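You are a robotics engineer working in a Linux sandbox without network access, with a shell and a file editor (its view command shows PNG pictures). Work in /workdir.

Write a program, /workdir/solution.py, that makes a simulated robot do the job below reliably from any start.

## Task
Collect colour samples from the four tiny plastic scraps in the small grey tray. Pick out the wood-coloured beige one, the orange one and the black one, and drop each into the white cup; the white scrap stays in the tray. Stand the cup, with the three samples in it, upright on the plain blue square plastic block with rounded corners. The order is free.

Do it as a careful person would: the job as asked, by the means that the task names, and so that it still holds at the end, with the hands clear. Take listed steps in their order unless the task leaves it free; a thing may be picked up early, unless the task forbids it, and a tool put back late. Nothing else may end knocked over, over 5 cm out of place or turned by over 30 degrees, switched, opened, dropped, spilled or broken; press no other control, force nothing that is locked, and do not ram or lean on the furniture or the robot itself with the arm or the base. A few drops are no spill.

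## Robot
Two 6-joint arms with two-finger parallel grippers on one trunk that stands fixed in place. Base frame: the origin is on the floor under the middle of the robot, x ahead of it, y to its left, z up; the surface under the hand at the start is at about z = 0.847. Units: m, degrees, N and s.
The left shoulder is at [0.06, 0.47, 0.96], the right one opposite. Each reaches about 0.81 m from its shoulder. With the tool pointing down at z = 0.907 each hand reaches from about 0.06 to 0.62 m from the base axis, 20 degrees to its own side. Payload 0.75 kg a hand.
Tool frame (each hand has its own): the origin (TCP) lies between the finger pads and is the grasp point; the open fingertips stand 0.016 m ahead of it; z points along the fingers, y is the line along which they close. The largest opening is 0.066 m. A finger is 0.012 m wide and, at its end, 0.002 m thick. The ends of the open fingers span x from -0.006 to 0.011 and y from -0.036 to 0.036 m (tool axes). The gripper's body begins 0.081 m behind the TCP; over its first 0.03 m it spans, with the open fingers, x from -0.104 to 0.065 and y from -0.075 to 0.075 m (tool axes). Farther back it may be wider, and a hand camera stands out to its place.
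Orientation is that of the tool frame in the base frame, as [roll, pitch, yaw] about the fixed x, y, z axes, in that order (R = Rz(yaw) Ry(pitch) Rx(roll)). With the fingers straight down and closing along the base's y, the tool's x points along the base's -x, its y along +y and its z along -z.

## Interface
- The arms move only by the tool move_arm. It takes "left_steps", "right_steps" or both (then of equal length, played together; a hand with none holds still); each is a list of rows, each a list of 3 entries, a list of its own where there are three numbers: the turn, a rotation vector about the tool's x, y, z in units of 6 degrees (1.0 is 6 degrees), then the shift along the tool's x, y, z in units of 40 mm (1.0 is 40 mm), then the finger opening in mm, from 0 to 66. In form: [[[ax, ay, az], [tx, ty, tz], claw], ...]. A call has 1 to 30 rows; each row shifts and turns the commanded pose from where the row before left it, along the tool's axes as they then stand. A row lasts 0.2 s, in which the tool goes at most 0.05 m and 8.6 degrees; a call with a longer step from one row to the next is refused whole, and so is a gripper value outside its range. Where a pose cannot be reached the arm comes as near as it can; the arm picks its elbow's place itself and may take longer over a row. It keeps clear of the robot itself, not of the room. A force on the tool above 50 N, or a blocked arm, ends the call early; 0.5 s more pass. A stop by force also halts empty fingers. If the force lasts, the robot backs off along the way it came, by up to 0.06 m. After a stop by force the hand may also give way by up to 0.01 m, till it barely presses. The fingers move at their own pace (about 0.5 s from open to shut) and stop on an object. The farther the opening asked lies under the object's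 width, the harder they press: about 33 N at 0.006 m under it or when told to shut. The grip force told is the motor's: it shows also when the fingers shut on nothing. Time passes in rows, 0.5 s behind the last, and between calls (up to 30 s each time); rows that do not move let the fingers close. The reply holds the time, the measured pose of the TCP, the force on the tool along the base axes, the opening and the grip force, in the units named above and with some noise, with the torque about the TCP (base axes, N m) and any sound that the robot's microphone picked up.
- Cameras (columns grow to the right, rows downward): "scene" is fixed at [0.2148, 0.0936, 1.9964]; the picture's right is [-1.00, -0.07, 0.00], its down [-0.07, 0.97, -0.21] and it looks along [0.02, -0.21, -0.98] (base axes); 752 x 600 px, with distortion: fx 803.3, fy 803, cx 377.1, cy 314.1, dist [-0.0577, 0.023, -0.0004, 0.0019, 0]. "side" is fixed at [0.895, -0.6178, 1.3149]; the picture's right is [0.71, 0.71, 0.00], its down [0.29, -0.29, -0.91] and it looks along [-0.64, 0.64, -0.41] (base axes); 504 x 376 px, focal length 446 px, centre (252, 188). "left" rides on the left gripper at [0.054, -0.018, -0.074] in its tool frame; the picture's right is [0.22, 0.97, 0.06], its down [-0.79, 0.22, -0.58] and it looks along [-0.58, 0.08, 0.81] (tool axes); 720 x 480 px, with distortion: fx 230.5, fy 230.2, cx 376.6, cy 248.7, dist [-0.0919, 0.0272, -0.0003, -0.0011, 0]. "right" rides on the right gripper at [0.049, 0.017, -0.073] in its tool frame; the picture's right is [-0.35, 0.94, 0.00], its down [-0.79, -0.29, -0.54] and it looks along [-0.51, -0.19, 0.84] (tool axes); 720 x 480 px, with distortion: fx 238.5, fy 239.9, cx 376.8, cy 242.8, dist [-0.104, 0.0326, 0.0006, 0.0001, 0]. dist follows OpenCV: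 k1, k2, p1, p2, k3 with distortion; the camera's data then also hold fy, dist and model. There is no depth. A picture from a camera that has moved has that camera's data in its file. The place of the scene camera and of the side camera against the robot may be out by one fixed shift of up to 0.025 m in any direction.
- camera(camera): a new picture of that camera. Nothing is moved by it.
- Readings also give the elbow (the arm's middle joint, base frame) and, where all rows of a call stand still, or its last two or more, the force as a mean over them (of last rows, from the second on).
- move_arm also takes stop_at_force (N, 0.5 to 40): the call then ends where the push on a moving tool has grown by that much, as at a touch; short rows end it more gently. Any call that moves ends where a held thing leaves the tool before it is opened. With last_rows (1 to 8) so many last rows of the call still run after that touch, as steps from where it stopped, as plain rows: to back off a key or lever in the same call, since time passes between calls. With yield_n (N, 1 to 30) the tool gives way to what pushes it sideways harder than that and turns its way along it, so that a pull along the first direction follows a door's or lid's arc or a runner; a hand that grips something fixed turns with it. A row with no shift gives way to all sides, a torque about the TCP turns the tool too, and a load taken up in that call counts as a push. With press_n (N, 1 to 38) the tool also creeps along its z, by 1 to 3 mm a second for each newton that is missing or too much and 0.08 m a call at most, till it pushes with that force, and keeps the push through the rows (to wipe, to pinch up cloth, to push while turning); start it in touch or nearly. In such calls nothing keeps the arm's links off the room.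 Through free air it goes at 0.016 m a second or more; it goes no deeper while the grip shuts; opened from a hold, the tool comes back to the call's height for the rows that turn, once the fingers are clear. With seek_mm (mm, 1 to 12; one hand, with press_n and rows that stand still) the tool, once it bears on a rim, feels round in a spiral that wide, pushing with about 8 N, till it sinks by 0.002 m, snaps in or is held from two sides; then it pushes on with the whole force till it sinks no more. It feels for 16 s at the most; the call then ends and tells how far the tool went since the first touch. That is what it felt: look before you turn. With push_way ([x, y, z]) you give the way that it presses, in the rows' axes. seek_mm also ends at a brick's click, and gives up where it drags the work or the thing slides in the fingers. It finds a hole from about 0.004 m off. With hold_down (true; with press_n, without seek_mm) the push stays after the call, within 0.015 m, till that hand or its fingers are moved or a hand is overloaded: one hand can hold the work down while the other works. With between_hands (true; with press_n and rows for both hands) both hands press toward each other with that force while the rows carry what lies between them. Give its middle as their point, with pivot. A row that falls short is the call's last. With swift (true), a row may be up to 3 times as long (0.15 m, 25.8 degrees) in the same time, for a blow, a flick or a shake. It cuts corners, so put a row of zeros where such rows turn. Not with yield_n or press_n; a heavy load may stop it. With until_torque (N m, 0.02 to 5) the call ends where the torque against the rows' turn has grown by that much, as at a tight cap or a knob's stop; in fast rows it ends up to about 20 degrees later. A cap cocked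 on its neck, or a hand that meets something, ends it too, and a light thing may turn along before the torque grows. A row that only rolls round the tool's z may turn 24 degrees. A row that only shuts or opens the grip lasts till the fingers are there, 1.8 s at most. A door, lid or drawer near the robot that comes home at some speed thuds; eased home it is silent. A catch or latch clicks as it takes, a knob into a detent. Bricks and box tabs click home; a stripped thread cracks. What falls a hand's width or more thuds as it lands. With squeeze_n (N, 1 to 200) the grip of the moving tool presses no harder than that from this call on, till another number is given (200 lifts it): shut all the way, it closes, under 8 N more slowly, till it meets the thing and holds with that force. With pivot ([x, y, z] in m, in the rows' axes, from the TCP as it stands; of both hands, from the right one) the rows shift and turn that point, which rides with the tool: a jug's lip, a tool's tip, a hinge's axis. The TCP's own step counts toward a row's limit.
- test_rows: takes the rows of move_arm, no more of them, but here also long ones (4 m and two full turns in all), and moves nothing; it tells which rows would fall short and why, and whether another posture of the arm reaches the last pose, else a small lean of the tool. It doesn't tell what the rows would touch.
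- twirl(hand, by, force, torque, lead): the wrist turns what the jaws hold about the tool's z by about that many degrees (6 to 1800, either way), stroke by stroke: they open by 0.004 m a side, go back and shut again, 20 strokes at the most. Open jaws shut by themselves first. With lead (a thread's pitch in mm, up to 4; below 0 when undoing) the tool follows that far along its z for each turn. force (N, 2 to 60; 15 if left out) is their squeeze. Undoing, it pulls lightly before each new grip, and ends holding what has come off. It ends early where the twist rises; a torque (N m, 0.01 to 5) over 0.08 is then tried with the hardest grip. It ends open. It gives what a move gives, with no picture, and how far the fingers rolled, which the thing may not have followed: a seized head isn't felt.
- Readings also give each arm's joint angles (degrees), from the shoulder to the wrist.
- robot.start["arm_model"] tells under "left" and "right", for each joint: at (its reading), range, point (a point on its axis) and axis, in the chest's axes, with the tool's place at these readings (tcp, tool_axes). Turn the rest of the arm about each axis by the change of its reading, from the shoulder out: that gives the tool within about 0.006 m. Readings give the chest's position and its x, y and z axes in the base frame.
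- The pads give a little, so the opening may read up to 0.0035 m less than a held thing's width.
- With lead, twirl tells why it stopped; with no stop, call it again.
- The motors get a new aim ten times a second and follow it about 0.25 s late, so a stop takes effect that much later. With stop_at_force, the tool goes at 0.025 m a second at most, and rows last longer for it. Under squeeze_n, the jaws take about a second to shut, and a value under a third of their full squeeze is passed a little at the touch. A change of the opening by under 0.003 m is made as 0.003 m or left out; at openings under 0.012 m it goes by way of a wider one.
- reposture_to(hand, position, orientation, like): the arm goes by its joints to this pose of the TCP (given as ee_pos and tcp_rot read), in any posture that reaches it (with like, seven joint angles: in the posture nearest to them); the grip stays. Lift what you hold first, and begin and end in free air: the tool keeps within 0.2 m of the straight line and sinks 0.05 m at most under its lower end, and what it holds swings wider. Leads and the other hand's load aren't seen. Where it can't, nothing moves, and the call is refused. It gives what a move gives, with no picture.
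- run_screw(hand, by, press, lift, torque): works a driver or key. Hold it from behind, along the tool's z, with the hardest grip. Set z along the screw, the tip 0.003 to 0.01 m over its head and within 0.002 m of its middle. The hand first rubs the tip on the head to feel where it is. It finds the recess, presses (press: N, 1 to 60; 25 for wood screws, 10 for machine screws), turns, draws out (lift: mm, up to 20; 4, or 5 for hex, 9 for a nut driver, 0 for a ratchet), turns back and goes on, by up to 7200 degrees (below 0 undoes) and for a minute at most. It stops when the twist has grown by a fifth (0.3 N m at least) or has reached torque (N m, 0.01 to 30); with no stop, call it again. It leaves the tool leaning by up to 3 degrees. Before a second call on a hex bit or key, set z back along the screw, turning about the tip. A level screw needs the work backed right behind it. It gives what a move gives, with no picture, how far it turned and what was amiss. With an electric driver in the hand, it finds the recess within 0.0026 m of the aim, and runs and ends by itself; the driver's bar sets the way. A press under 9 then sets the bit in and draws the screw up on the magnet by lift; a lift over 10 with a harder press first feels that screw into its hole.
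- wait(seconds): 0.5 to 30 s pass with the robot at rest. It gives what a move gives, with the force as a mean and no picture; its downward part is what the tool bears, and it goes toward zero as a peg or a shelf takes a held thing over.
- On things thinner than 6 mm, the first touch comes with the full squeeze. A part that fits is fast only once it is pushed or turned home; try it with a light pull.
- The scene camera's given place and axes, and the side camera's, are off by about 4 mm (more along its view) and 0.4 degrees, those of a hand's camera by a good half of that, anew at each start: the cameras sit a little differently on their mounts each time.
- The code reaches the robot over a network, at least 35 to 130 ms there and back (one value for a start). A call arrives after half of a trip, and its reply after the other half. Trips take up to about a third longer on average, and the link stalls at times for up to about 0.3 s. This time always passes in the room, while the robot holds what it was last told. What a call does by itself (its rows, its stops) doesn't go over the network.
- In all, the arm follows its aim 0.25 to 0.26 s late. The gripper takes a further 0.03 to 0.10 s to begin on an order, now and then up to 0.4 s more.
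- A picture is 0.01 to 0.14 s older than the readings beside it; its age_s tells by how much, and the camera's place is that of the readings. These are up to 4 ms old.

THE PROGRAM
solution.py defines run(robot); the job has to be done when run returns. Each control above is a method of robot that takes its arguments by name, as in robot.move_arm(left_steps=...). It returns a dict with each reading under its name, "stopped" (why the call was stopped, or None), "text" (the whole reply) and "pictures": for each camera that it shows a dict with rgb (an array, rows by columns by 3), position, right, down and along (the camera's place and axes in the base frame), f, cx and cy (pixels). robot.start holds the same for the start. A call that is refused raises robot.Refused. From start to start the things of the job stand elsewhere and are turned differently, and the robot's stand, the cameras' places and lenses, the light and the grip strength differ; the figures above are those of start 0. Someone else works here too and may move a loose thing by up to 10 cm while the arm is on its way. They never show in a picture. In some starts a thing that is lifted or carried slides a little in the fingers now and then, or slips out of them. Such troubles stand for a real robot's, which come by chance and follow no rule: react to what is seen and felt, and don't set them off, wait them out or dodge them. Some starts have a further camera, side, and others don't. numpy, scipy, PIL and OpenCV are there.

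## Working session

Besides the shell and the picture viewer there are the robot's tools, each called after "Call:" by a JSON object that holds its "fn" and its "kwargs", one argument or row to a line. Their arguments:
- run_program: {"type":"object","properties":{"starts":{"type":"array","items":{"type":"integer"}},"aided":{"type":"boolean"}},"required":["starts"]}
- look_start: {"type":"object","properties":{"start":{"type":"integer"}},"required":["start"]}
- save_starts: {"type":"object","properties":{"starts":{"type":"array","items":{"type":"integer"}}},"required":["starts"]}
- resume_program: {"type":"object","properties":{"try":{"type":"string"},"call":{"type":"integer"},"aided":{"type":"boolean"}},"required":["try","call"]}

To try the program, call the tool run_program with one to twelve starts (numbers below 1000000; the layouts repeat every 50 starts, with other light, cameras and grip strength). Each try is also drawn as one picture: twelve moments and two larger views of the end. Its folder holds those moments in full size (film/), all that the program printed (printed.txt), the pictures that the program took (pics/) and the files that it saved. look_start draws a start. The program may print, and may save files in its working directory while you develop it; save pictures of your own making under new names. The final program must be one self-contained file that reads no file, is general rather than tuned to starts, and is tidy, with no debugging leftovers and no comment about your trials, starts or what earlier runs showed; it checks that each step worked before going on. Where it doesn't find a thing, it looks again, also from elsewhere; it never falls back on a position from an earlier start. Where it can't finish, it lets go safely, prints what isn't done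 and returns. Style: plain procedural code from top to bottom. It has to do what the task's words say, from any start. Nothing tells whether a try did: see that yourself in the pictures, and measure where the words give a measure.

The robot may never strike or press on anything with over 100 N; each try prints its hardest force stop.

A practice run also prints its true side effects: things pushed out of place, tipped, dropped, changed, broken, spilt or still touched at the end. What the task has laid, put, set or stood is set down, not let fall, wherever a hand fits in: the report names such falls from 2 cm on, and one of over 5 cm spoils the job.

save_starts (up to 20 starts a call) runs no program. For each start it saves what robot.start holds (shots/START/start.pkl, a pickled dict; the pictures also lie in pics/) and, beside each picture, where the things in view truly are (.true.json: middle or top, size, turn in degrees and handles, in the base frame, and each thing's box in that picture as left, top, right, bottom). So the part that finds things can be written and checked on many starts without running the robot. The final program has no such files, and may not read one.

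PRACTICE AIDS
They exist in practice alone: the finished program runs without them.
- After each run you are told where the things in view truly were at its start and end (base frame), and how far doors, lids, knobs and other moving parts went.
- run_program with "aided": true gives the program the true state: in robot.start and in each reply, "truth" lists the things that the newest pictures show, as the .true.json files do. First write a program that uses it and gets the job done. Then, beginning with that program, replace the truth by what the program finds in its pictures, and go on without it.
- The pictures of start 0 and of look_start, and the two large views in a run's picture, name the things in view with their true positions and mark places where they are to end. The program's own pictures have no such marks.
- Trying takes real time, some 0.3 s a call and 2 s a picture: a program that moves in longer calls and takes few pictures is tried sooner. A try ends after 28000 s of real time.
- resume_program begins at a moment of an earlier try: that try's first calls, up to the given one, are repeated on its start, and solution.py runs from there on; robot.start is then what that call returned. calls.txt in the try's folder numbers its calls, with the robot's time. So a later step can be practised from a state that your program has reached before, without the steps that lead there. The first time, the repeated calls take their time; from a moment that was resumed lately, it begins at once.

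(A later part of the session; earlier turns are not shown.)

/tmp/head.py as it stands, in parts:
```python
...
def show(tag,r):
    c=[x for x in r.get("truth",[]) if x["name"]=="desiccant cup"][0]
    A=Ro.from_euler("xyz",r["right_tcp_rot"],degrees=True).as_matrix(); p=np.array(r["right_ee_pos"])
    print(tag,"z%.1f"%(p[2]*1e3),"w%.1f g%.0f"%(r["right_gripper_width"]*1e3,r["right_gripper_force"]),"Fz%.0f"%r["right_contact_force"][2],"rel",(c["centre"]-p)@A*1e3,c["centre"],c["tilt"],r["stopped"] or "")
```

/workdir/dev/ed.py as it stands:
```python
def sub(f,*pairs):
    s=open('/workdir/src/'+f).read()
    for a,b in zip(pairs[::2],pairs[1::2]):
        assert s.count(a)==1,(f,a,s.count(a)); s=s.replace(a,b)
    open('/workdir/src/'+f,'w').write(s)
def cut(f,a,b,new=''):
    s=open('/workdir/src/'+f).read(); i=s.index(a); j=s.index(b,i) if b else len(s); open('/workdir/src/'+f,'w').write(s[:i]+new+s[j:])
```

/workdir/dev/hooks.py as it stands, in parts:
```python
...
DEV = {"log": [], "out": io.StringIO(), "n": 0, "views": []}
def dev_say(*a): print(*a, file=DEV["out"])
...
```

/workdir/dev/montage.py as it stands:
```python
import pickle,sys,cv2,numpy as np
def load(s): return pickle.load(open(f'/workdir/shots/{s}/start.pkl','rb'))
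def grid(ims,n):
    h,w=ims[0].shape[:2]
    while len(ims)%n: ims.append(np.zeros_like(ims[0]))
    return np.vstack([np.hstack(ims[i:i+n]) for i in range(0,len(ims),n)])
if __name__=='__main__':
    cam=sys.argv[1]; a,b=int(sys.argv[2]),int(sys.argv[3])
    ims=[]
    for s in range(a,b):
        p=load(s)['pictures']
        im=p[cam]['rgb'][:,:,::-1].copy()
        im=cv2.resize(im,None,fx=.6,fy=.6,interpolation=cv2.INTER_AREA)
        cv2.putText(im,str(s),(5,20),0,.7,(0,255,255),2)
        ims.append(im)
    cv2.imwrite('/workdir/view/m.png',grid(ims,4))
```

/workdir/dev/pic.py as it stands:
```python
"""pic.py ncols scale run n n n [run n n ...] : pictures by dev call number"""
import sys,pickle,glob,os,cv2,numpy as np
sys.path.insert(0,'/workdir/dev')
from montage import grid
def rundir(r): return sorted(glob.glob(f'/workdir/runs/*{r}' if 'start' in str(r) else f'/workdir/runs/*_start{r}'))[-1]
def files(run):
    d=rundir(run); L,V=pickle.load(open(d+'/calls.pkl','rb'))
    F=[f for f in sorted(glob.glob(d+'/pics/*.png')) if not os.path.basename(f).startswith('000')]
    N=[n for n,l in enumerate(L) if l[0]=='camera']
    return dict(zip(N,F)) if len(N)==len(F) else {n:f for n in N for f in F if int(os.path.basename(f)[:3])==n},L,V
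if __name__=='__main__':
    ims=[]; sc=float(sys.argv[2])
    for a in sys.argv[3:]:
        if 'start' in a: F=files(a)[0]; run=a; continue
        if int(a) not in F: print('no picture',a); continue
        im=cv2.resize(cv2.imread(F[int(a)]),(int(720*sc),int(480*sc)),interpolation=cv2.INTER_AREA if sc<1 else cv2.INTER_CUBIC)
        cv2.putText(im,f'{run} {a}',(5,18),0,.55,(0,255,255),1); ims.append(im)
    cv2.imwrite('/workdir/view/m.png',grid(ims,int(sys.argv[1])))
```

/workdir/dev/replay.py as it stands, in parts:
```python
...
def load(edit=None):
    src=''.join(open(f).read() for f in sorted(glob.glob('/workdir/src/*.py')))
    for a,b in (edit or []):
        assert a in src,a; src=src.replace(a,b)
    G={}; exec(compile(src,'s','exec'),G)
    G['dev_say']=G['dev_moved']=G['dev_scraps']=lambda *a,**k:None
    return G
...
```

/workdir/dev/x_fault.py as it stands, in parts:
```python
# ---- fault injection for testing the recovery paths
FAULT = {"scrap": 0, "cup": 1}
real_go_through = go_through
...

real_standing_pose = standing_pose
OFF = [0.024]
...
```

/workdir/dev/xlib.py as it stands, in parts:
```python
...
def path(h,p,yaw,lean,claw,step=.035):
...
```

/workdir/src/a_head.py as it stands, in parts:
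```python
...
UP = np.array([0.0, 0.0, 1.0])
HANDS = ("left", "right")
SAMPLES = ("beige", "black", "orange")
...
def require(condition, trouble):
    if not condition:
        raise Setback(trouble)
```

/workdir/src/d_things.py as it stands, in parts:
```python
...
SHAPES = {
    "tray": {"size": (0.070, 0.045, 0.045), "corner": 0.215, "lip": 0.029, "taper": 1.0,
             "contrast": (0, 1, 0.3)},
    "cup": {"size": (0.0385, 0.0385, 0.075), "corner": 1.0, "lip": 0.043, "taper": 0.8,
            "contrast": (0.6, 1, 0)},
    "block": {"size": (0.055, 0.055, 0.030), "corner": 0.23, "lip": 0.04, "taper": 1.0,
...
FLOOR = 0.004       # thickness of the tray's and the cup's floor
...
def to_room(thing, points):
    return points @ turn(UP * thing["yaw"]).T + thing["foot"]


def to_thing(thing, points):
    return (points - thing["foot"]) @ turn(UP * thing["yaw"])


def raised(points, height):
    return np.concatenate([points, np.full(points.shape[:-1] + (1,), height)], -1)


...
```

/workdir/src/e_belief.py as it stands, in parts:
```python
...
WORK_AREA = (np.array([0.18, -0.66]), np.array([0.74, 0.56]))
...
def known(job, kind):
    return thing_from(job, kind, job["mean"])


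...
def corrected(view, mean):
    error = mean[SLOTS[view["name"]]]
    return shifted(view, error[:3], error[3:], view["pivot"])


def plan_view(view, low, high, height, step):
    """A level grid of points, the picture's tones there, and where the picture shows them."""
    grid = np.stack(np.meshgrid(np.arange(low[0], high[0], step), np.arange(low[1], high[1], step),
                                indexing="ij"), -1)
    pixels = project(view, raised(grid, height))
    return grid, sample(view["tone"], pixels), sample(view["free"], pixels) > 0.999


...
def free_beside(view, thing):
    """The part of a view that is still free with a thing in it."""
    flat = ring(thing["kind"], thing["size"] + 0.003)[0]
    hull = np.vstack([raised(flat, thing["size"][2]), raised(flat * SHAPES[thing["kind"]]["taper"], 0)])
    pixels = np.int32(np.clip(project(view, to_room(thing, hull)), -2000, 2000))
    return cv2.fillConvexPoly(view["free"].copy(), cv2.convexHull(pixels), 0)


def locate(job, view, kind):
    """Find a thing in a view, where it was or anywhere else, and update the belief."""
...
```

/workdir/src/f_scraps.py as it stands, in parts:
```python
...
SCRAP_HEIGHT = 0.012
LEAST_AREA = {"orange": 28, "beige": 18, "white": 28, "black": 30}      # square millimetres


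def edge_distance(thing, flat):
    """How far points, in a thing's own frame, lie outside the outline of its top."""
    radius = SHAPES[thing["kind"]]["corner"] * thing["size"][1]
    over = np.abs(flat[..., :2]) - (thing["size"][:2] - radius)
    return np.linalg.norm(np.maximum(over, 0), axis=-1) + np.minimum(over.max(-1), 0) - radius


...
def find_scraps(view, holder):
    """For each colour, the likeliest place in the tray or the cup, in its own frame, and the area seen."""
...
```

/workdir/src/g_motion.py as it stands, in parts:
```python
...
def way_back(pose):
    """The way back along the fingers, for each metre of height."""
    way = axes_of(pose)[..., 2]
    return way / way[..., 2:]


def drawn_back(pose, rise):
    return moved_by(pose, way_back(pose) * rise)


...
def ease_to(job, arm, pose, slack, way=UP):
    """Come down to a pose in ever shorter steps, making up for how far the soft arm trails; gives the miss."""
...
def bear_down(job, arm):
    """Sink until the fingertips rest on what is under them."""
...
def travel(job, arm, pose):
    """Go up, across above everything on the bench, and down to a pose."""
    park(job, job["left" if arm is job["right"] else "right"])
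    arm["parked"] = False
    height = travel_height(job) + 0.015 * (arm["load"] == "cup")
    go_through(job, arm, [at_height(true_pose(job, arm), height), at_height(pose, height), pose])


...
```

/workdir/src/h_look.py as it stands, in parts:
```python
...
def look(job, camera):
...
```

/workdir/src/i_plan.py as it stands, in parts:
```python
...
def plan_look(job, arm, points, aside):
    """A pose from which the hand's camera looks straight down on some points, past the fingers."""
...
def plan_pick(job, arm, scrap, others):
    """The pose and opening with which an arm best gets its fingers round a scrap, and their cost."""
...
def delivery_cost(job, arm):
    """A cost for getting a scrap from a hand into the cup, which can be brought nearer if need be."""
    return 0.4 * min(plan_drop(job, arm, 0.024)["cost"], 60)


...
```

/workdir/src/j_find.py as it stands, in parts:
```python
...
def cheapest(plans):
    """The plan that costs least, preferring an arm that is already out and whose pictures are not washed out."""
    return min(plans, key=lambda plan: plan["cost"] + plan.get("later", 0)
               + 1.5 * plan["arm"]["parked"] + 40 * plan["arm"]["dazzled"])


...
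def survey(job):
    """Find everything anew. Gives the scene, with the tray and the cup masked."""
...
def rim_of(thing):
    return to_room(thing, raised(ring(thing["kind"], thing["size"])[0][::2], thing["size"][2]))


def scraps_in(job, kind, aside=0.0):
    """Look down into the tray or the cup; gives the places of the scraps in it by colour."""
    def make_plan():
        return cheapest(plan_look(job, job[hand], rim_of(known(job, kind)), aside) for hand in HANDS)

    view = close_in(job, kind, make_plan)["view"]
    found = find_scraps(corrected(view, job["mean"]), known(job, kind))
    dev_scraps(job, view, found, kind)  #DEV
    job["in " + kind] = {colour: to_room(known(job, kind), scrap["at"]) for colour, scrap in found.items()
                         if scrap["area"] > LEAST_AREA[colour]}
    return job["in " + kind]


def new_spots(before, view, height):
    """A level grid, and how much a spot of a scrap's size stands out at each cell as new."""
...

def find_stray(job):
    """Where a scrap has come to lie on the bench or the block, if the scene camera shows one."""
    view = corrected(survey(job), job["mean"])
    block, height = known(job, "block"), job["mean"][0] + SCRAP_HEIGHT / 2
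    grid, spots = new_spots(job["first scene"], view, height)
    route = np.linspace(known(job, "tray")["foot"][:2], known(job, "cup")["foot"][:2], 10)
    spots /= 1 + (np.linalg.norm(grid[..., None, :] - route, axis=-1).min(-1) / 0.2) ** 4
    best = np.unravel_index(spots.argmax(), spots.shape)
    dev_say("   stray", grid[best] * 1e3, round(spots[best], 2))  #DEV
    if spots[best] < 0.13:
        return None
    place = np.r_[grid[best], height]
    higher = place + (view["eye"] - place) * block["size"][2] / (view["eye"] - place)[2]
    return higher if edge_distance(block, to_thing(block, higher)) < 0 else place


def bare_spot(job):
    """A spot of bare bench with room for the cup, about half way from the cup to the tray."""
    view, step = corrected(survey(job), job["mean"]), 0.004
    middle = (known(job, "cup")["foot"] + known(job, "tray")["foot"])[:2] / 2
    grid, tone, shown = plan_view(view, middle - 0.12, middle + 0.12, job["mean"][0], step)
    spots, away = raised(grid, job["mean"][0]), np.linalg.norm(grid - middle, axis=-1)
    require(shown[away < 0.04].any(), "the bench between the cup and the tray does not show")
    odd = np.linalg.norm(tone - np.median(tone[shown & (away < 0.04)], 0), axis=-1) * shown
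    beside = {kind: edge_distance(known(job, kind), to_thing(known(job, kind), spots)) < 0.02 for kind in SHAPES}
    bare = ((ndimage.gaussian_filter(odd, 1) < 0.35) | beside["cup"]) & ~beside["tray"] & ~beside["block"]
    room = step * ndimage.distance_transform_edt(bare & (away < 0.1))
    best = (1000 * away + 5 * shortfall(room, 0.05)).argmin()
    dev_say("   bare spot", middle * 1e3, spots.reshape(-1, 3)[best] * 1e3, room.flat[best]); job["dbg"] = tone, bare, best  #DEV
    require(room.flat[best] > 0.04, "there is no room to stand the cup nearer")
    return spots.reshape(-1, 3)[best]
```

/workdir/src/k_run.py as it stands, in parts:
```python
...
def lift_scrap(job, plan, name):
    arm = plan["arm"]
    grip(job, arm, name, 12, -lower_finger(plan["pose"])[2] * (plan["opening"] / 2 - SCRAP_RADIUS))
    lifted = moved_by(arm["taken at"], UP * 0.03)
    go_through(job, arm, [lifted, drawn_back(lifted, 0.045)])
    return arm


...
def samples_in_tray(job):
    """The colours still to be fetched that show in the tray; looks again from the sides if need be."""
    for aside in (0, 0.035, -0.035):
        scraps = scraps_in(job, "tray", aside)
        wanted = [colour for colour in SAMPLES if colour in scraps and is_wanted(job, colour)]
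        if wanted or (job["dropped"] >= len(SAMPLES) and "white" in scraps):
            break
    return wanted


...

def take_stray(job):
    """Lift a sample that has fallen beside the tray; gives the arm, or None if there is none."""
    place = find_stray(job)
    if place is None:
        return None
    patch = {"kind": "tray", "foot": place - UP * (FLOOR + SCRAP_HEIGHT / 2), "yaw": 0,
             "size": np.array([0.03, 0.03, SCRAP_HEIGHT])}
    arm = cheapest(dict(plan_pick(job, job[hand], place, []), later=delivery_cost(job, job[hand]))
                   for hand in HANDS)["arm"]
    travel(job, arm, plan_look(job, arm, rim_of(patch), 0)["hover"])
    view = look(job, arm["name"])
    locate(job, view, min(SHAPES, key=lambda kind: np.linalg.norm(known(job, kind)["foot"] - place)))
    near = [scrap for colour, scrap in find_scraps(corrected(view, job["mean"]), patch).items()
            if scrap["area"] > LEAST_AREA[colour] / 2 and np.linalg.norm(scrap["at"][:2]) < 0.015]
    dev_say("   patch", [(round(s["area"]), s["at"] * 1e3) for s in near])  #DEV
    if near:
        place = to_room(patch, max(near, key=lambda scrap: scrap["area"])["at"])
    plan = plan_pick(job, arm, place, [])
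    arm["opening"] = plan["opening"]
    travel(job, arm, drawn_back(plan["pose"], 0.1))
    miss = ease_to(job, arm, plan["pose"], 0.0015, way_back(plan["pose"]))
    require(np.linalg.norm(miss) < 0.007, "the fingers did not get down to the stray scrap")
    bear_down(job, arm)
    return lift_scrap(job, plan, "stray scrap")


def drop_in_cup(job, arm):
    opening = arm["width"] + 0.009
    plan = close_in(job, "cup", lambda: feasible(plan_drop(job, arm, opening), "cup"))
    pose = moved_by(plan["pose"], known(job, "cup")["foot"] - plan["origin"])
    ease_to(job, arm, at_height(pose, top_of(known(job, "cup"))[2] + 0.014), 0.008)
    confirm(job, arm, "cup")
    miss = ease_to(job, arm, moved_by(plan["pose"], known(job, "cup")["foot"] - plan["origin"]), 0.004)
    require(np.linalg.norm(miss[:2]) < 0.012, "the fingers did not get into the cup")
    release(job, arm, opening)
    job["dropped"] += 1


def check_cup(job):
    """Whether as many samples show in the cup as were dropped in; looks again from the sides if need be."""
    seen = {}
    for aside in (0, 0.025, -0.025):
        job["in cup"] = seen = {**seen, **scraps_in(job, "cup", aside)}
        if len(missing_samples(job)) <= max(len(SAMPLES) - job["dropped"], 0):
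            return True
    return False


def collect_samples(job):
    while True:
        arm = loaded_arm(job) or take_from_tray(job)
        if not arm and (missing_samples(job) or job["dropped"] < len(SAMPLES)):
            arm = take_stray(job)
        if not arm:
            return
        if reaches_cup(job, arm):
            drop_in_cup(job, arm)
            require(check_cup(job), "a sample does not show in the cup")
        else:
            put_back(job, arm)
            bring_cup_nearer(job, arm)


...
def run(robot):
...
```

View /workdir/view/m.png

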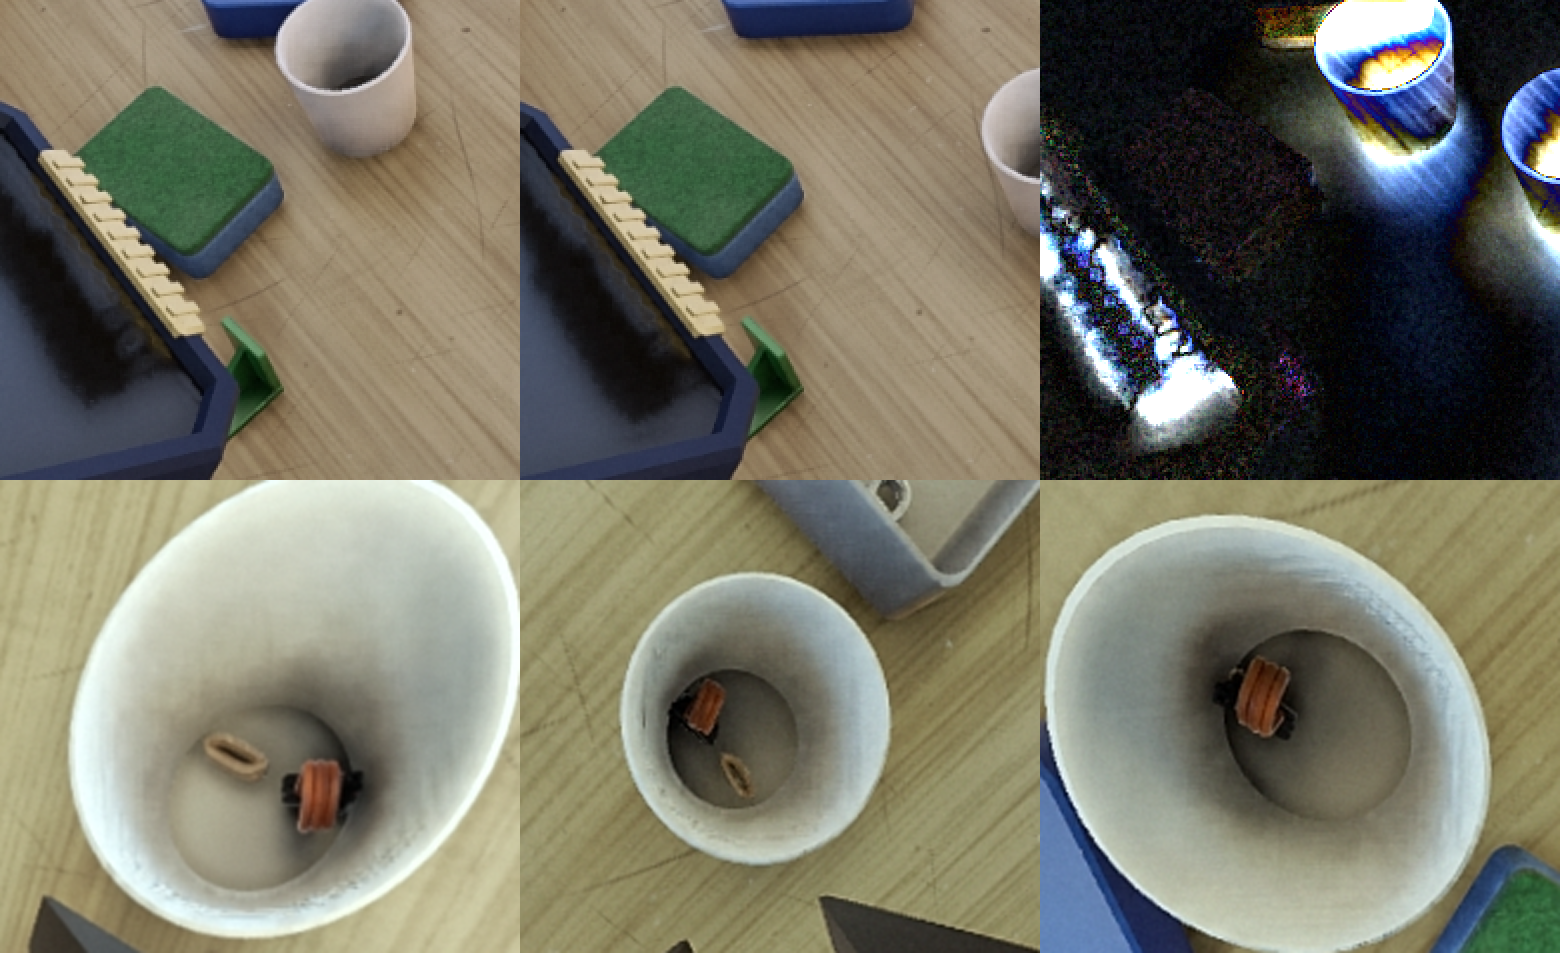

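```bash
cd /workdir && grep -H "patch\|   stray\|FAULT scrap" runs/*/dev.txt | sed 's/runs.//; s/.dev.txt//; s/array//g' | cut -c1-170 | tail -90
```

```text
014_start4:   stray [317.3 124.5] 30 [ 8. 26.] 2.4 0.009
014_start4:   stray [370.4 147.6] 224 [86. 26.] 21.5 0.009
014_start4:   stray [ 343.6 -131.9] 146 [18. 36.] 25.3 0.009
014_start4:   patch []
014_start4:   stray [318.4 129. ] 20 [ 6. 14.] 1.7 0.009
014_start4:   stray [371.1 147.9] 237 [86. 28.] 22.2 0.009
014_start4:   stray [ 343.5 -132.1] 144 [18. 32.] 25.3 0.009
014_start4:   patch [(21, ([-2.4, -3.7, 10. ]))]
017_start16:   stray [444. 208.] 0.1
022_start102:FAULT scrap
022_start102:FAULT scrap
022_start102:   stray [460. -42.] 1.03
022_start102:   patch [(141, ([-5.6, -1.5, 10. ]))]
022_start102:   stray [560. -98.] 0.38
022_start102:   patch [(13, ([ 1.1,  0.8, 10. ]))]
022_start107:FAULT scrap
022_start107:FAULT scrap
022_start107:   stray [402. 118.] 1.1
022_start107:   patch [(42, ([-13.9,   4.6,  10. ])), (146, ([-2. ,  0.6, 10. ]))]
022_start107:   stray [ 538. -178.] 0.77
022_start107:   patch [(122, ([ 3.1,  0. , 10. ]))]
022_start109:FAULT scrap
022_start109:FAULT scrap
022_start109:   stray [380.   2.] 0.95
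022_start109:   patch [(85, ([-1.9, -6.6, 10. ]))]
022_start109:   stray [426. -30.] 0.68
022_start109:   patch [(127, ([-0.4,  0.5, 10. ]))]
023_start104:   stray [ 202. -148.] 0.02
023_start104:   stray [ 552. -320.] 0.04
025_start129:   stray [548. -76.] 0.03
038_start268:   stray [346.  78.] 0.04
038_start268:   stray [ 326. -456.] 0.1
058_start3087:   stray [450. 202.] 0.02
```

```bash
cd /workdir && cat src/a_head.py; cat src/h_look.py; grep -n '"in cup"\|"dropped"\|"tries"\|missing_samples' src/*.py; cat dev/replay.py; cat dev/cupds.py | head -40
```

```text
"""Put the beige, orange and black scraps into the cup and stand the cup on the blue block."""
import cv2
import numpy as np
from scipy import ndimage
from scipy.spatial.transform import Rotation

UP = np.array([0.0, 0.0, 1.0])
HANDS = ("left", "right")
SAMPLES = ("beige", "black", "orange")


class Setback(Exception):
    """A step did not work out."""


def require(condition, trouble):
    if not condition:
        raise Setback(trouble)


# ---------------------------------------------------------------- looking

def start_job(robot):
    mean, cov = first_belief()
    job = {"robot": robot, "mean": mean, "cov": cov, "seen": set(), "seen close": set(), "in tray": {}, "in cup": {},
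           "dropped": 0, "tries": dict.fromkeys(SAMPLES, 0), "random": np.random.default_rng(0)}
    job.update({hand: {"name": hand, "parked": False, "load": None, "looked from": np.zeros(6)} for hand in HANDS})
    take_readings(job, robot.start)
    for hand in HANDS:
        arm, view = job[hand], make_view(robot.start["pictures"][hand])
        arm["shoulder"] = np.add(robot.start["chest position"], robot.start["arm_model"][hand]["point"][1])
        arm["aim"], arm["opening"] = pose_of(arm["tcp"], arm["axes"], 0), 0.02
        arm["dazzled"] = np.mean(np.min(robot.start["pictures"][hand]["rgb"], -1) > 245) > 0.25
        arm["camera"] = dict(view, eye=(view["eye"] - arm["tcp"]) @ arm["axes"], axes=view["axes"] @ arm["axes"])
        arm["mount"] = find_camera_mount(arm["camera"], arm["width"], np.zeros(6),
                                         np.diag(np.repeat([0.002, 0.004], 3) ** -2))[0]
    return job


def hanging_foot(job, arm):
    """Where the foot of the cup in a hand is."""
    pose = true_pose(job, arm)
    return pose[:3] + axes_of(pose) @ arm["cup foot"]


def find_hanging_cup(job, arm, view):
    """Measure how the cup has slid and swung in the fingers."""
    view, pose = corrected(view, job["mean"]), true_pose(job, arm)
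    cup, information = {**view["cup"], "on block": True}, np.diag(np.repeat([0.005, 0.2], 3) ** -2)

    def model(values, like):
        seen, seen_like = (shifted(view, v[:3], v[3:], pose[:3]) for v in (values, like))
        return (seen,) + outline(cup, to_thing(cup, seen_like["eye"]))

    guesses = [np.r_[UP * slide, axes_of(pose)[:, 1] * swing] for slide in (0, 0.008) for swing in np.r_[-4:5] / 10]
    fits = [fit_edges(model, guess, np.zeros(6), information, (24, 18, 12, 8, 5, 3, 2)) for guess in guesses]
    values, _, match, _ = max(fits, key=lambda fit: fit[2] * fit[3] - 0.01 * fit[0] @ information @ fit[0])
    job["dbg"] = fits, values, match, model  #DEV
    dev_say("   hanging", values * [1e3, 1e3, 1e3, 57, 57, 57], round(match, 2))  #DEV
    if match > 0.5:
        to_hand = turn(values[3:]) @ axes_of(pose)
        arm["cup foot"], arm["cup axis"] = (cup["foot"] - values[:3] - pose[:3]) @ to_hand, UP @ to_hand


def look(job, camera):
    view = dict(make_view(job["robot"].camera(camera=camera)["pictures"][camera]), name=camera)
    view["cup"] = known(job, "cup") if "cup" in job["seen"] else None
    for hand in HANDS:
        if job[hand]["load"] == "cup":
            view["cup"]["foot"] = hanging_foot(job, job[hand])
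    if camera == "scene":
        return dict(view, pivot=view["eye"])
    arm, slot = job[camera], SLOTS[camera]
    arm["axes"] = view["axes"].T @ arm["camera"]["axes"]
    arm["tcp"] = view["eye"] - arm["axes"] @ arm["camera"]["eye"]
    moved = np.linalg.norm((read_pose(arm) - arm["looked from"]) / np.repeat([0.15, 0.6], 3))
    arm["looked from"] = read_pose(arm)
    job["cov"][slot, slot] += (np.repeat([0.003, 0.016], 3) * np.clip(moved, 0.35, 1)) ** 2
    view = dict(view, eye=arm["camera"]["eye"], axes=arm["camera"]["axes"])
    view = shifted(view, arm["mount"][:3], arm["mount"][3:], view["eye"])
    mask_fingers(view, arm["width"])
    return dict(view, eye=arm["tcp"] + arm["axes"] @ view["eye"], axes=view["axes"] @ arm["axes"].T,
                pivot=arm["tcp"])
src/h_look.py:7:    job = {"robot": robot, "mean": mean, "cov": cov, "seen": set(), "seen close": set(), "in tray": {}, "in cup": {},
src/h_look.py:8:           "dropped": 0, "tries": dict.fromkeys(SAMPLES, 0), "random": np.random.default_rng(0)}
src/k_run.py:117:def missing_samples(job):
src/k_run.py:118:    return [colour for colour in SAMPLES if colour not in job["in cup"]]
src/k_run.py:123:    delivered = job["tries"][colour] and len(SAMPLES) - len(missing_samples(job)) <= job["dropped"]
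src/k_run.py:124:    return colour not in job["in cup"] or ("white" in job["in tray"] and not delivered)
src/k_run.py:132:        if wanted or (job["dropped"] >= len(SAMPLES) and "white" in scraps):
src/k_run.py:148:        plan = cheapest(dict(plan, later=delivery[plan["arm"]["name"]] + 8 * job["tries"][plan["colour"]])
src/k_run.py:151:        if may_prepare and plan["cost"] > 30 / (1 + job["tries"][plan["colour"]]):
src/k_run.py:157:    job["tries"][plan["colour"]] += 1
src/k_run.py:160:    if job["tries"][plan["colour"]] > 1 or lower_finger(plan["pose"])[2] < -0.15:
src/k_run.py:200:    job["dropped"] += 1
src/k_run.py:207:        job["in cup"] = seen = {**seen, **scraps_in(job, "cup", aside)}
src/k_run.py:208:        if len(missing_samples(job)) <= max(len(SAMPLES) - job["dropped"], 0):
src/k_run.py:216:        if not arm and (missing_samples(job) or job["dropped"] < len(SAMPLES)):
src/k_run.py:277:            if not missing_samples(job):
src/k_run.py:280:    undone = [f"the {colour} scrap is not seen in the cup" for colour in missing_samples(job)]
"""replay the looks of a run through the current estimator"""
import sys,glob,pickle,re,os,numpy as np,cv2
sys.path.insert(0,'/workdir/dev')
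from pic import files
from montage import grid
np.set_printoptions(precision=1,suppress=True,linewidth=200)
def load(edit=None):
    src=''.join(open(f).read() for f in sorted(glob.glob('/workdir/src/*.py')))
    for a,b in (edit or []):
        assert a in src,a; src=src.replace(a,b)
    G={}; exec(compile(src,'s','exec'),G)
    G['dev_say']=G['dev_moved']=G['dev_scraps']=lambda *a,**k:None
    return G
class Fake:
    def __init__(s,run):
        s.F,s.L,_=files(run); d=os.path.dirname(next(iter(s.F.values()))); s.d=os.path.dirname(d)
        s.start=dict(s.L[0][2]); s.start['pictures']={c:dict(p,rgb=cv2.imread(f'{d}/000_{c}.png')[...,::-1]) for c,p in s.start['pictures'].items()}
    def camera(s,camera):
        r=s.L[s.n][2]; return dict(r,pictures={camera:dict(r['pictures'][camera],rgb=cv2.imread(s.F[s.n])[...,::-1])})
def replay(G,run,hi=9999):
    R=Fake(run); job=G['start_job'](R); last={}
    G['dev_located']=lambda job,view,kind,fits,best:last.update(best=best,fits=fits)
    t=open(R.d+'/dev.txt').read(); m=re.search(r'(\d+) t\d+ . grip<take_cup',t); hi=min(hi,int(m.group(1))) if m else hi
    looks={}
    for n,cam,kind in re.findall(r'^ *(\d+) +(\w+) sees (\w+)',t,re.M): looks.setdefault(int(n),(cam,[]))[1].append(kind)
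    for n,(name,kw,r) in enumerate(R.L):
        if n>hi: break
        if name=='move_arm': G['take_readings'](job,r)
        if n in looks:
            R.n=n; view=G['look'](job,looks[n][0])
            for kind in looks[n][1]:
                ok=G['locate'](job,view,kind); yield n,kind,ok,last['best'],job,view,R
if __name__=='__main__':
    G=load(); want={}; ims=[]
    for a in sys.argv[1:]:
        if 'start' in a: run=a; want[run]=[]
        else: want[run].append(int(a))
    for run in want:
        for n,kind,ok,best,job,view,R in replay(G,run,max(want[run])):
            if n in want[run]:
                im=cv2.resize(cv2.imread(R.F[n]),None,fx=3,fy=3,interpolation=cv2.INTER_CUBIC)
                v=G['corrected'](view,best['mean']); t=G['thing_from'](job,kind,best['mean'])
                P=(G['project'](v,G['outline'](t,G['to_thing'](t,v['eye']))[0])+.5)*3-.5
                for p in P: cv2.circle(im,tuple(np.int32(np.clip(p,-9999,9999)*4)),6,(0,0,255),-1,cv2.LINE_AA,2)
                P=np.clip(P,0,[2159,1439]); lo=np.maximum(P.min(0)-40,0).astype(int); hi=(P.max(0)+40).astype(int)
                c=im[lo[1]:hi[1],lo[0]:hi[0]]; s=min(760/c.shape[1],560/c.shape[0]); c=cv2.resize(c,None,fx=s,fy=s,interpolation=cv2.INTER_AREA)
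                o=np.zeros((561,761,3),np.uint8); o[:c.shape[0],:c.shape[1]]=c; cv2.putText(o,f'{run} {n} {best["score"]:.2f}',(5,18),0,.6,(0,255,255),2); ims.append(o)
    cv2.imwrite('/workdir/view/m.png',grid(ims,2))
from common import *
from pic import files
def cupset(runs):
    for run in runs:
        F,L,V=files(run)
        for d in V:
            n=d['n']
            if d['thing']['kind']!='cup': continue
            T=L[n][2].get('truth',[])
            rgb=cv2.imread(F[n])[:,:,::-1].copy(); p=list(L[n][2]['pictures'].values())[0]
            v=dict(make_view(dict(p,rgb=rgb)),**d['view']); v['free']=np.float32(np.unpackbits(d['free']).reshape(rgb.shape[:2]))
            cup=[t for t in T if t['name']=='desiccant cup']
            tr=np.array([np.subtract(q['centre'],cup[0]['centre']) for q in T if q['name']=='purge scrap' and cup]).reshape(-1,3)
            yield run,n,v,d['thing'],rgb,tr[np.linalg.norm(tr[:,:2],axis=1)<.04]
def names(args): return [os.path.basename(f) for a in args for f in sorted(glob.glob('/workdir/runs/'+a))]
if __name__=='__main__':
    ims=[]; D=list(cupset(names(sys.argv[1:])))
    last={}
    for d in D: last.setdefault(d[0],[]).append(d)
    for run,ds in last.items():
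      for run,n,v,t,rgb,tr in ds[-2:]:
        c=project(v,top_of(t)); im=crop(drawn(rgb,v,[t],1.4),c*1.4,280,280); cv2.putText(im,f'{run[4:]} {n}',(5,18),0,.55,(0,255,255),1); ims.append(im)
    cv2.imwrite('/workdir/view/m.png',grid(ims[:20],5))
```

```bash
cd /workdir && cat dev/ed.py; cat dev/build.py; grep -h -A3 "def dev_scraps" -r dev/*.py | head; grep -h "orange a\|orange [0-9]" runs/05*/dev.txt | head -3; grep -n "def free_beside" -A14 src/*.py; grep -n "WORK_AREA" src/*.py
```

```text
def sub(f,*pairs):
    s=open('/workdir/src/'+f).read()
    for a,b in zip(pairs[::2],pairs[1::2]):
        assert s.count(a)==1,(f,a,s.count(a)); s=s.replace(a,b)
    open('/workdir/src/'+f,'w').write(s)
def cut(f,a,b,new=''):
    s=open('/workdir/src/'+f).read(); i=s.index(a); j=s.index(b,i) if b else len(s); open('/workdir/src/'+f,'w').write(s[:i]+new+s[j:])
import glob,sys,re
src=''.join(open(f).read() for f in sorted(glob.glob('/workdir/src/*.py')))
if 'final' in sys.argv: src=''.join(l for l in src.splitlines(True) if not l.rstrip().endswith('#DEV'))
else:
    for f in sys.argv[1:]: src+=open(f).read()
    src+=open('/workdir/dev/hooks.py').read()
compile(src,'s','exec'); open('/workdir/solution.py','w').write(src); print(len(src.splitlines()),'lines')
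import dis,builtins,types
code=compile(src,'s','exec'); G={}; exec(code,G); used=set()
def walk(c):
    for i in dis.get_instructions(c):
        if i.opname in('LOAD_GLOBAL','LOAD_NAME'):
            used.add(i.argval)
            if i.argval not in G and not hasattr(builtins,i.argval): print('UNDEFINED',i.argval,'in',c.co_name)
    for k in c.co_consts:
        if isinstance(k,types.CodeType): walk(k)
walk(code); print('unused:',[k for k in G if k not in used and k not in('run','__builtins__','__doc__')])
def dev_scraps(job, view, found, kind="tray"):
    dev_say("%3d   scraps" % DEV["n"], " ".join("%s a%.0f (%.1f %.1f)" % (c[:3], f["area"], *(f["at"][:2] * 1e3)) for c, f in found.items()))
    v = corrected(view, job["mean"])
    DEV["views"].append(dict(n=DEV["n"], view={k: v[k] for k in v if k not in ("tone", "free")}, free=np.packbits(v["free"] > 0.5), thing=known(job, kind)))
src/e_belief.py:154:def free_beside(view, thing):
src/e_belief.py-155-    """The part of a view that is still free with a thing in it."""
src/e_belief.py-156-    flat = ring(thing["kind"], thing["size"] + 0.003)[0]
src/e_belief.py-157-    hull = np.vstack([raised(flat, thing["size"][2]), raised(flat * SHAPES[thing["kind"]]["taper"], 0)])
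src/e_belief.py-158-    pixels = np.int32(np.clip(project(view, to_room(thing, hull)), -2000, 2000))
src/e_belief.py-159-    return cv2.fillConvexPoly(view["free"].copy(), cv2.convexHull(pixels), 0)
src/e_belief.py-160-
src/e_belief.py-161-
src/e_belief.py-162-def locate(job, view, kind):
src/e_belief.py-163-    """Find a thing in a view, where it was or anywhere else, and update the belief."""
src/e_belief.py-164-    slot = SLOTS[kind]
src/e_belief.py-165-    if kind == "block" and view["cup"]:
src/e_belief.py-166-        view = dict(view, free=free_beside(corrected(view, job["mean"]), view["cup"]))
src/e_belief.py-167-    fits = [fit_thing(job, view, kind, job["mean"], 0.0007)] if kind in job["seen"] else []
src/e_belief.py-168-    if not fits or fits[0]["score"] < 0.75:
src/e_belief.py:9:WORK_AREA = (np.array([0.18, -0.66]), np.array([0.74, 0.56]))
src/e_belief.py:169:        low, high = WORK_AREA
src/j_find.py:111:    grid, change, shown = plan_view(view, *WORK_AREA, height, 0.002)
```

```bash
cd /workdir && cat runs/0[3-6]*/dev.txt | grep "   scraps" | python3 -c "
import sys,re,numpy as np,collections
A=collections.defaultdict(list)
for l in sys.stdin:
    for c,a in re.findall(r'(\w{3}) a(\d+)',l): A[c].append(int(a))
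for c in A:
    a=np.array(A[c]); a=a[a>25]; print(c,len(a),np.percentile(a,[5,50,95,99,100]))
"
cd dev && python3 - <<'E'
from ed import *
cut('j_find.py','def find_stray(job):','def bare_spot(job):','''def like_bench(tone, shown, mostly_bench):
    """Which cells of a plan have the bench's colour or don't show."""
    require((shown & mostly_bench).any(), "the bench between the cup and the tray does not show")
    odd = np.linalg.norm(tone - np.median(tone[shown & mostly_bench], 0), axis=-1) * shown
    return ndimage.gaussian_filter(odd, 1) < 0.35


def find_strays(job):
    """The places on the open bench or the block where the scene camera shows something new of a scrap's size."""
    view = corrected(survey(job), job["mean"])
    block, height = known(job, "block"), job["mean"][0] + SCRAP_HEIGHT / 2
    grid, spots = new_spots(job["first scene"], view, height)
    route = np.linspace(known(job, "tray")["foot"][:2], known(job, "cup")["foot"][:2], 10)
    away = np.linalg.norm(grid[..., None, :] - route, axis=-1).min(-1)
    _, tone, shown = plan_view(dict(view, free=free_beside(view, block)), *WORK_AREA, height, 0.002)
    in_the_open = ndimage.uniform_filter(np.float32(like_bench(tone, shown, away < 0.08)), 25) > 0.65
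    spots *= in_the_open / (1 + (away / 0.2) ** 4)
    peaks = (spots == ndimage.maximum_filter(spots, 21)) & (spots > 0.13)
    dev_say("   stray", grid[peaks] * 1e3, spots[peaks] * 100, round(spots.max(), 2)); job["dbg"] = tone, shown, in_the_open, spots  #DEV
    places = []
    for place in raised(grid[peaks][np.argsort(-spots[peaks])[:3]], height):
        higher = place + (view["eye"] - place) * block["size"][2] / (view["eye"] - place)[2]
        places.append(higher if edge_distance(block, to_thing(block, higher)) < 0 else place)
    return places


def stray_at(job, arm, place):
    """Look at a place from close by; gives where a missing sample lies there, if one does."""
    patch = {"kind": "tray", "foot": place - UP * (FLOOR + SCRAP_HEIGHT / 2), "yaw": 0,
             "size": np.array([0.03, 0.03, SCRAP_HEIGHT])}
    travel(job, arm, plan_look(job, arm, rim_of(patch), 0)["hover"])
    view = look(job, arm["name"])
    locate(job, view, min(SHAPES, key=lambda kind: np.linalg.norm(known(job, kind)["foot"] - place)))
    found = find_scraps(corrected(view, job["mean"]), patch)
    dev_say("   patch", [(c, round(s["area"]), s["at"] * 1e3) for c, s in found.items()])  #DEV
    fitting = [found[colour] for colour in SAMPLES if colour not in job["counted"]
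               and LEAST_AREA[colour] / 2 < found[colour]["area"] < MOST_AREA
               and np.linalg.norm(found[colour]["at"][:2]) < 0.015]
    return to_room(patch, max(fitting, key=lambda scrap: scrap["area"])["at"]) if fitting else None


''')
sub('j_find.py','''    require(shown[away < 0.04].any(), "the bench between the cup and the tray does not show")
    odd = np.linalg.norm(tone - np.median(tone[shown & (away < 0.04)], 0), axis=-1) * shown
''','',
'''bare = ((ndimage.gaussian_filter(odd, 1) < 0.35) | beside["cup"])''','''bare = (like_bench(tone, shown, away < 0.04) | beside["cup"])''')
cut('k_run.py','def take_stray(job):','def drop_in_cup(','''def take_stray(job):
    """Lift a sample that has fallen beside the tray; gives the arm, or None if there is none."""
    for place in find_strays(job):
        arm = cheapest(dict(plan_pick(job, job[hand], place, []), later=delivery_cost(job, job[hand]))
                       for hand in HANDS)["arm"]
        scrap = stray_at(job, arm, place)
        if scrap is not None:
            plan = plan_pick(job, arm, scrap, [])
            arm["opening"] = plan["opening"]
            travel(job, arm, drawn_back(plan["pose"], 0.1))
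            miss = ease_to(job, arm, plan["pose"], 0.0015, way_back(plan["pose"]))
            require(np.linalg.norm(miss) < 0.007, "the fingers did not get down to the stray scrap")
            bear_down(job, arm)
            return lift_scrap(job, plan, "stray scrap")
    return None


''')
cut('k_run.py','def check_cup(job):','def collect_samples(','''def check_cup(job):
    """Whether the cup has as many samples as were dropped in. One counted before may now lie under another."""
    expected, seen = min(job["dropped"], len(SAMPLES)), set()
    for aside in (0, 0.025, -0.025):
        seen |= set(SAMPLES) & set(scraps_in(job, "cup", aside))
        if len(seen) >= expected:
            break
    if 0 < len(seen) < expected:
        seen |= job["counted"]
    if len(seen) == expected:
        job["counted"] = seen
    job["in cup"] = seen
    return len(seen) >= expected


''')
sub('h_look.py','''"in tray": {}, "in cup": {},
           "dropped": 0, "tries": dict.fromkeys(SAMPLES, 0), "random": np.random.default_rng(0)}''','''"in tray": {},
           "in cup": set(), "counted": set(), "dropped": 0, "tries": dict.fromkeys(SAMPLES, 0),
           "random": np.random.default_rng(0)}''')
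sub('j_find.py','''    job["in " + kind] = {colour: to_room(known(job, kind), scrap["at"]) for colour, scrap in found.items()
                         if scrap["area"] > LEAST_AREA[colour]}
    return job["in " + kind]
''','''    return {colour: to_room(known(job, kind), scrap["at"]) for colour, scrap in found.items()
            if scrap["area"] > LEAST_AREA[colour]}
''')
sub('k_run.py','''        scraps = scraps_in(job, "tray", aside)
''','''        job["in tray"] = scraps = scraps_in(job, "tray", aside)
''')
sub('f_scraps.py','''"black": 30}      # square millimetres
''','''"black": 30}      # square millimetres
MOST_AREA = 300
''')
E
cd .. && grep -n "scraps_in(" src/*.py && python3 dev/build.py
```

```text
ora 242 [107.05 162.   213.95 235.95 248.  ]
bei 232 [ 54.   110.   161.   182.38 186.  ]
whi 216 [ 80.25 123.   158.25 166.   170.  ]
bla 248 [ 45.   114.   179.   197.06 210.  ]
src/j_find.py:95:def scraps_in(job, kind, aside=0.0):
src/k_run.py:130:        job["in tray"] = scraps = scraps_in(job, "tray", aside)
src/k_run.py:198:        seen |= set(SAMPLES) & set(scraps_in(job, "cup", aside))
1522 lines
unused: ['time']
```

```bash
cd /workdir && cat > dev/stray2.py <<'E'
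"""stray2.py run... : find_strays on every scene picture of raw runs"""
import sys,json; sys.path.insert(0,'/workdir/dev')
from replay import *
G=load(); G['dev_located']=lambda *a:None
def pic(f): return dict(json.load(open(f[:-3]+'json')),rgb=cv2.imread(f)[...,::-1])
show=[a for a in sys.argv[1:] if ':' in a]; ims=[]
runs=[os.path.basename(f) for a in sys.argv[1:] for f in sorted(glob.glob('/workdir/runs/'+a.split(':')[0]))]
def go(run):
    out=[]
    S=sorted(glob.glob(f'/workdir/runs/{run}/pics/*scene.png'))[1:]
    mean,cov=G['first_belief'](); job={'mean':mean,'cov':cov,'seen':set(),'seen close':set()}
    def survey(job):
        v=G['make_view'](pic(cur)); v.update(name='scene',cup=G['known'](job,'cup') if 'cup' in job['seen'] else None,pivot=v['eye'])
        for k in('block','cup','tray'): G['locate'](job,v,k)
        for k in('cup','tray'): v['free']=G['free_beside'](G['corrected'](v,job['mean']),G['known'](job,k))
        return v
    G['survey']=survey
    cur=S[0]; job['first scene']=survey(job)
    for cur in S[1:8]:
        said=[]; G['dev_say']=lambda *a:said.append(a)
        P=G['find_strays'](job); n=os.path.basename(cur)[:3]
        print(run,n,said[-1][1].tolist(),said[-1][2],said[-1][3],flush=True)
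        if f'{run}:{n}' in show:
            tone,shown,op,spots=job['dbg']; g=np.uint8(np.clip(np.exp(tone[...,0])-10,0,255)); im=np.dstack([g,g,g]); im[~shown]=60; im[~op,1]//=2; im[...,1]=np.maximum(im[...,1],np.clip(spots*1000,0,255))
            out.append(cv2.resize(im,None,fx=1.3,fy=1.3))
    return out
from multiprocessing import Pool
with Pool(4) as p: ims=sum(p.map(go,list(dict.fromkeys(runs)),1),[])
if ims: cv2.imwrite('/workdir/view/m.png',grid(ims,2))
E
nproc; python3 dev/stray2.py 067_start4046:166 '022_start10[279]' '*_start46' 014_start4 | sort
```

```text
2
014_start4 099 [[358.00000000000017, -133.99999999999957]] [53.5] 0.54
014_start4 108 [[358.00000000000017, -133.99999999999957]] [50.4] 0.5
014_start4 123 [[358.00000000000017, -135.99999999999957]] [50.8] 0.51
014_start4 132 [[358.00000000000017, -135.99999999999957]] [52.] 0.52
022_start102 036 [[470.0000000000002, -53.999999999999496]] [102.] 1.02
022_start102 063 [[470.0000000000002, -53.999999999999496], [572.0000000000003, -109.99999999999955]] [104.1  37.2] 1.04
022_start102 106 [[470.0000000000002, -53.999999999999496], [572.0000000000003, -109.99999999999955]] [102.6  36. ] 1.03
022_start102 144 [[572.0000000000003, -109.99999999999955]] [37.4] 0.37
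022_start102 201 [] [] 0.0
022_start107 034 [[544.0000000000002, -171.9999999999996]] [76.7] 0.77
022_start107 061 [[404.00000000000017, 128.00000000000068], [544.0000000000002, -171.9999999999996]] [110.   76.3] 1.1
022_start107 106 [[404.00000000000017, 128.00000000000068], [544.0000000000002, -171.9999999999996]] [109.9  76.8] 1.1
022_start107 141 [[544.0000000000002, -171.9999999999996]] [76.1] 0.76
022_start107 200 [[516.0000000000002, -233.99999999999966]] [24.6] 0.25
022_start109 033 [[382.00000000000017, 10.000000000000565]] [94.9] 0.95
022_start109 060 [[382.00000000000017, 12.000000000000565], [430.0000000000002, -17.99999999999946]] [92.2 67.1] 0.92
022_start109 099 [[382.00000000000017, 12.000000000000565], [432.0000000000002, -15.99999999999946]] [92.3 67.4] 0.92
022_start109 139 [[430.0000000000002, -15.99999999999946]] [68.2] 0.68
022_start109 197 [] [] 0.03
034_start46 097 [] [] 0.04
034_start46 098 [] [] 0.05
034_start46 099 [] [] 0.04
034_start46 100 [] [] 0.04
034_start46 101 [] [] 0.04
034_start46 102 [] [] 0.04
034_start46 136 [[376.00000000000017, -301.9999999999997], [514.0000000000002, -305.9999999999997]] [21.7 21.6] 0.22
035_start46 096 [] [] 0.03
035_start46 097 [] [] 0.03
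035_start46 098 [] [] 0.03
035_start46 099 [] [] 0.03
035_start46 100 [] [] 0.03
035_start46 101 [] [] 0.03
035_start46 138 [[376.00000000000017, -301.9999999999997]] [16.] 0.16
037_start46 078 [] [] 0.02
037_start46 175 [] [] 0.13
067_start4046 081 [] [] 0.02
067_start4046 086 [] [] 0.01
067_start4046 162 [] [] 0.05
067_start4046 166 [] [] 0.05
067_start4046 185 [] [] 0.06
067_start4046 189 [] [] 0.06
067_start4046 208 [] [] 0.06
```

View /workdir/view/m.png

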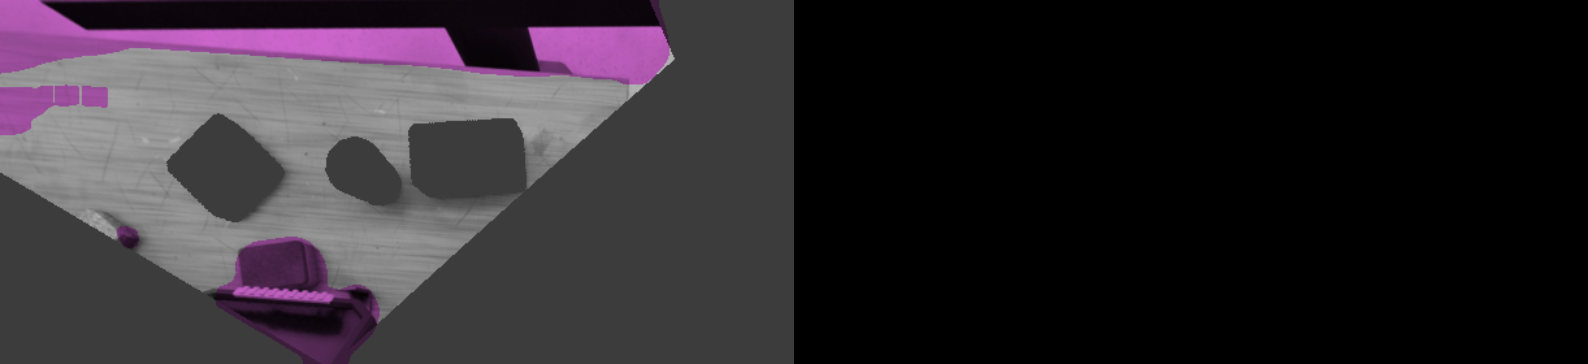

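```bash
cd /workdir && python3 - <<'E'
s=open('dev/x_fault.py').read()
s=s[:s.index('real_standing_pose = ')].replace('{"scrap": 0, "cup": 1}','{"scrap": 3, "cup": 0}')
open('dev/x_stray.py','w').write(s)
E
python3 dev/build.py dev/x_stray.py
```

```text
1546 lines
unused: ['time']
```

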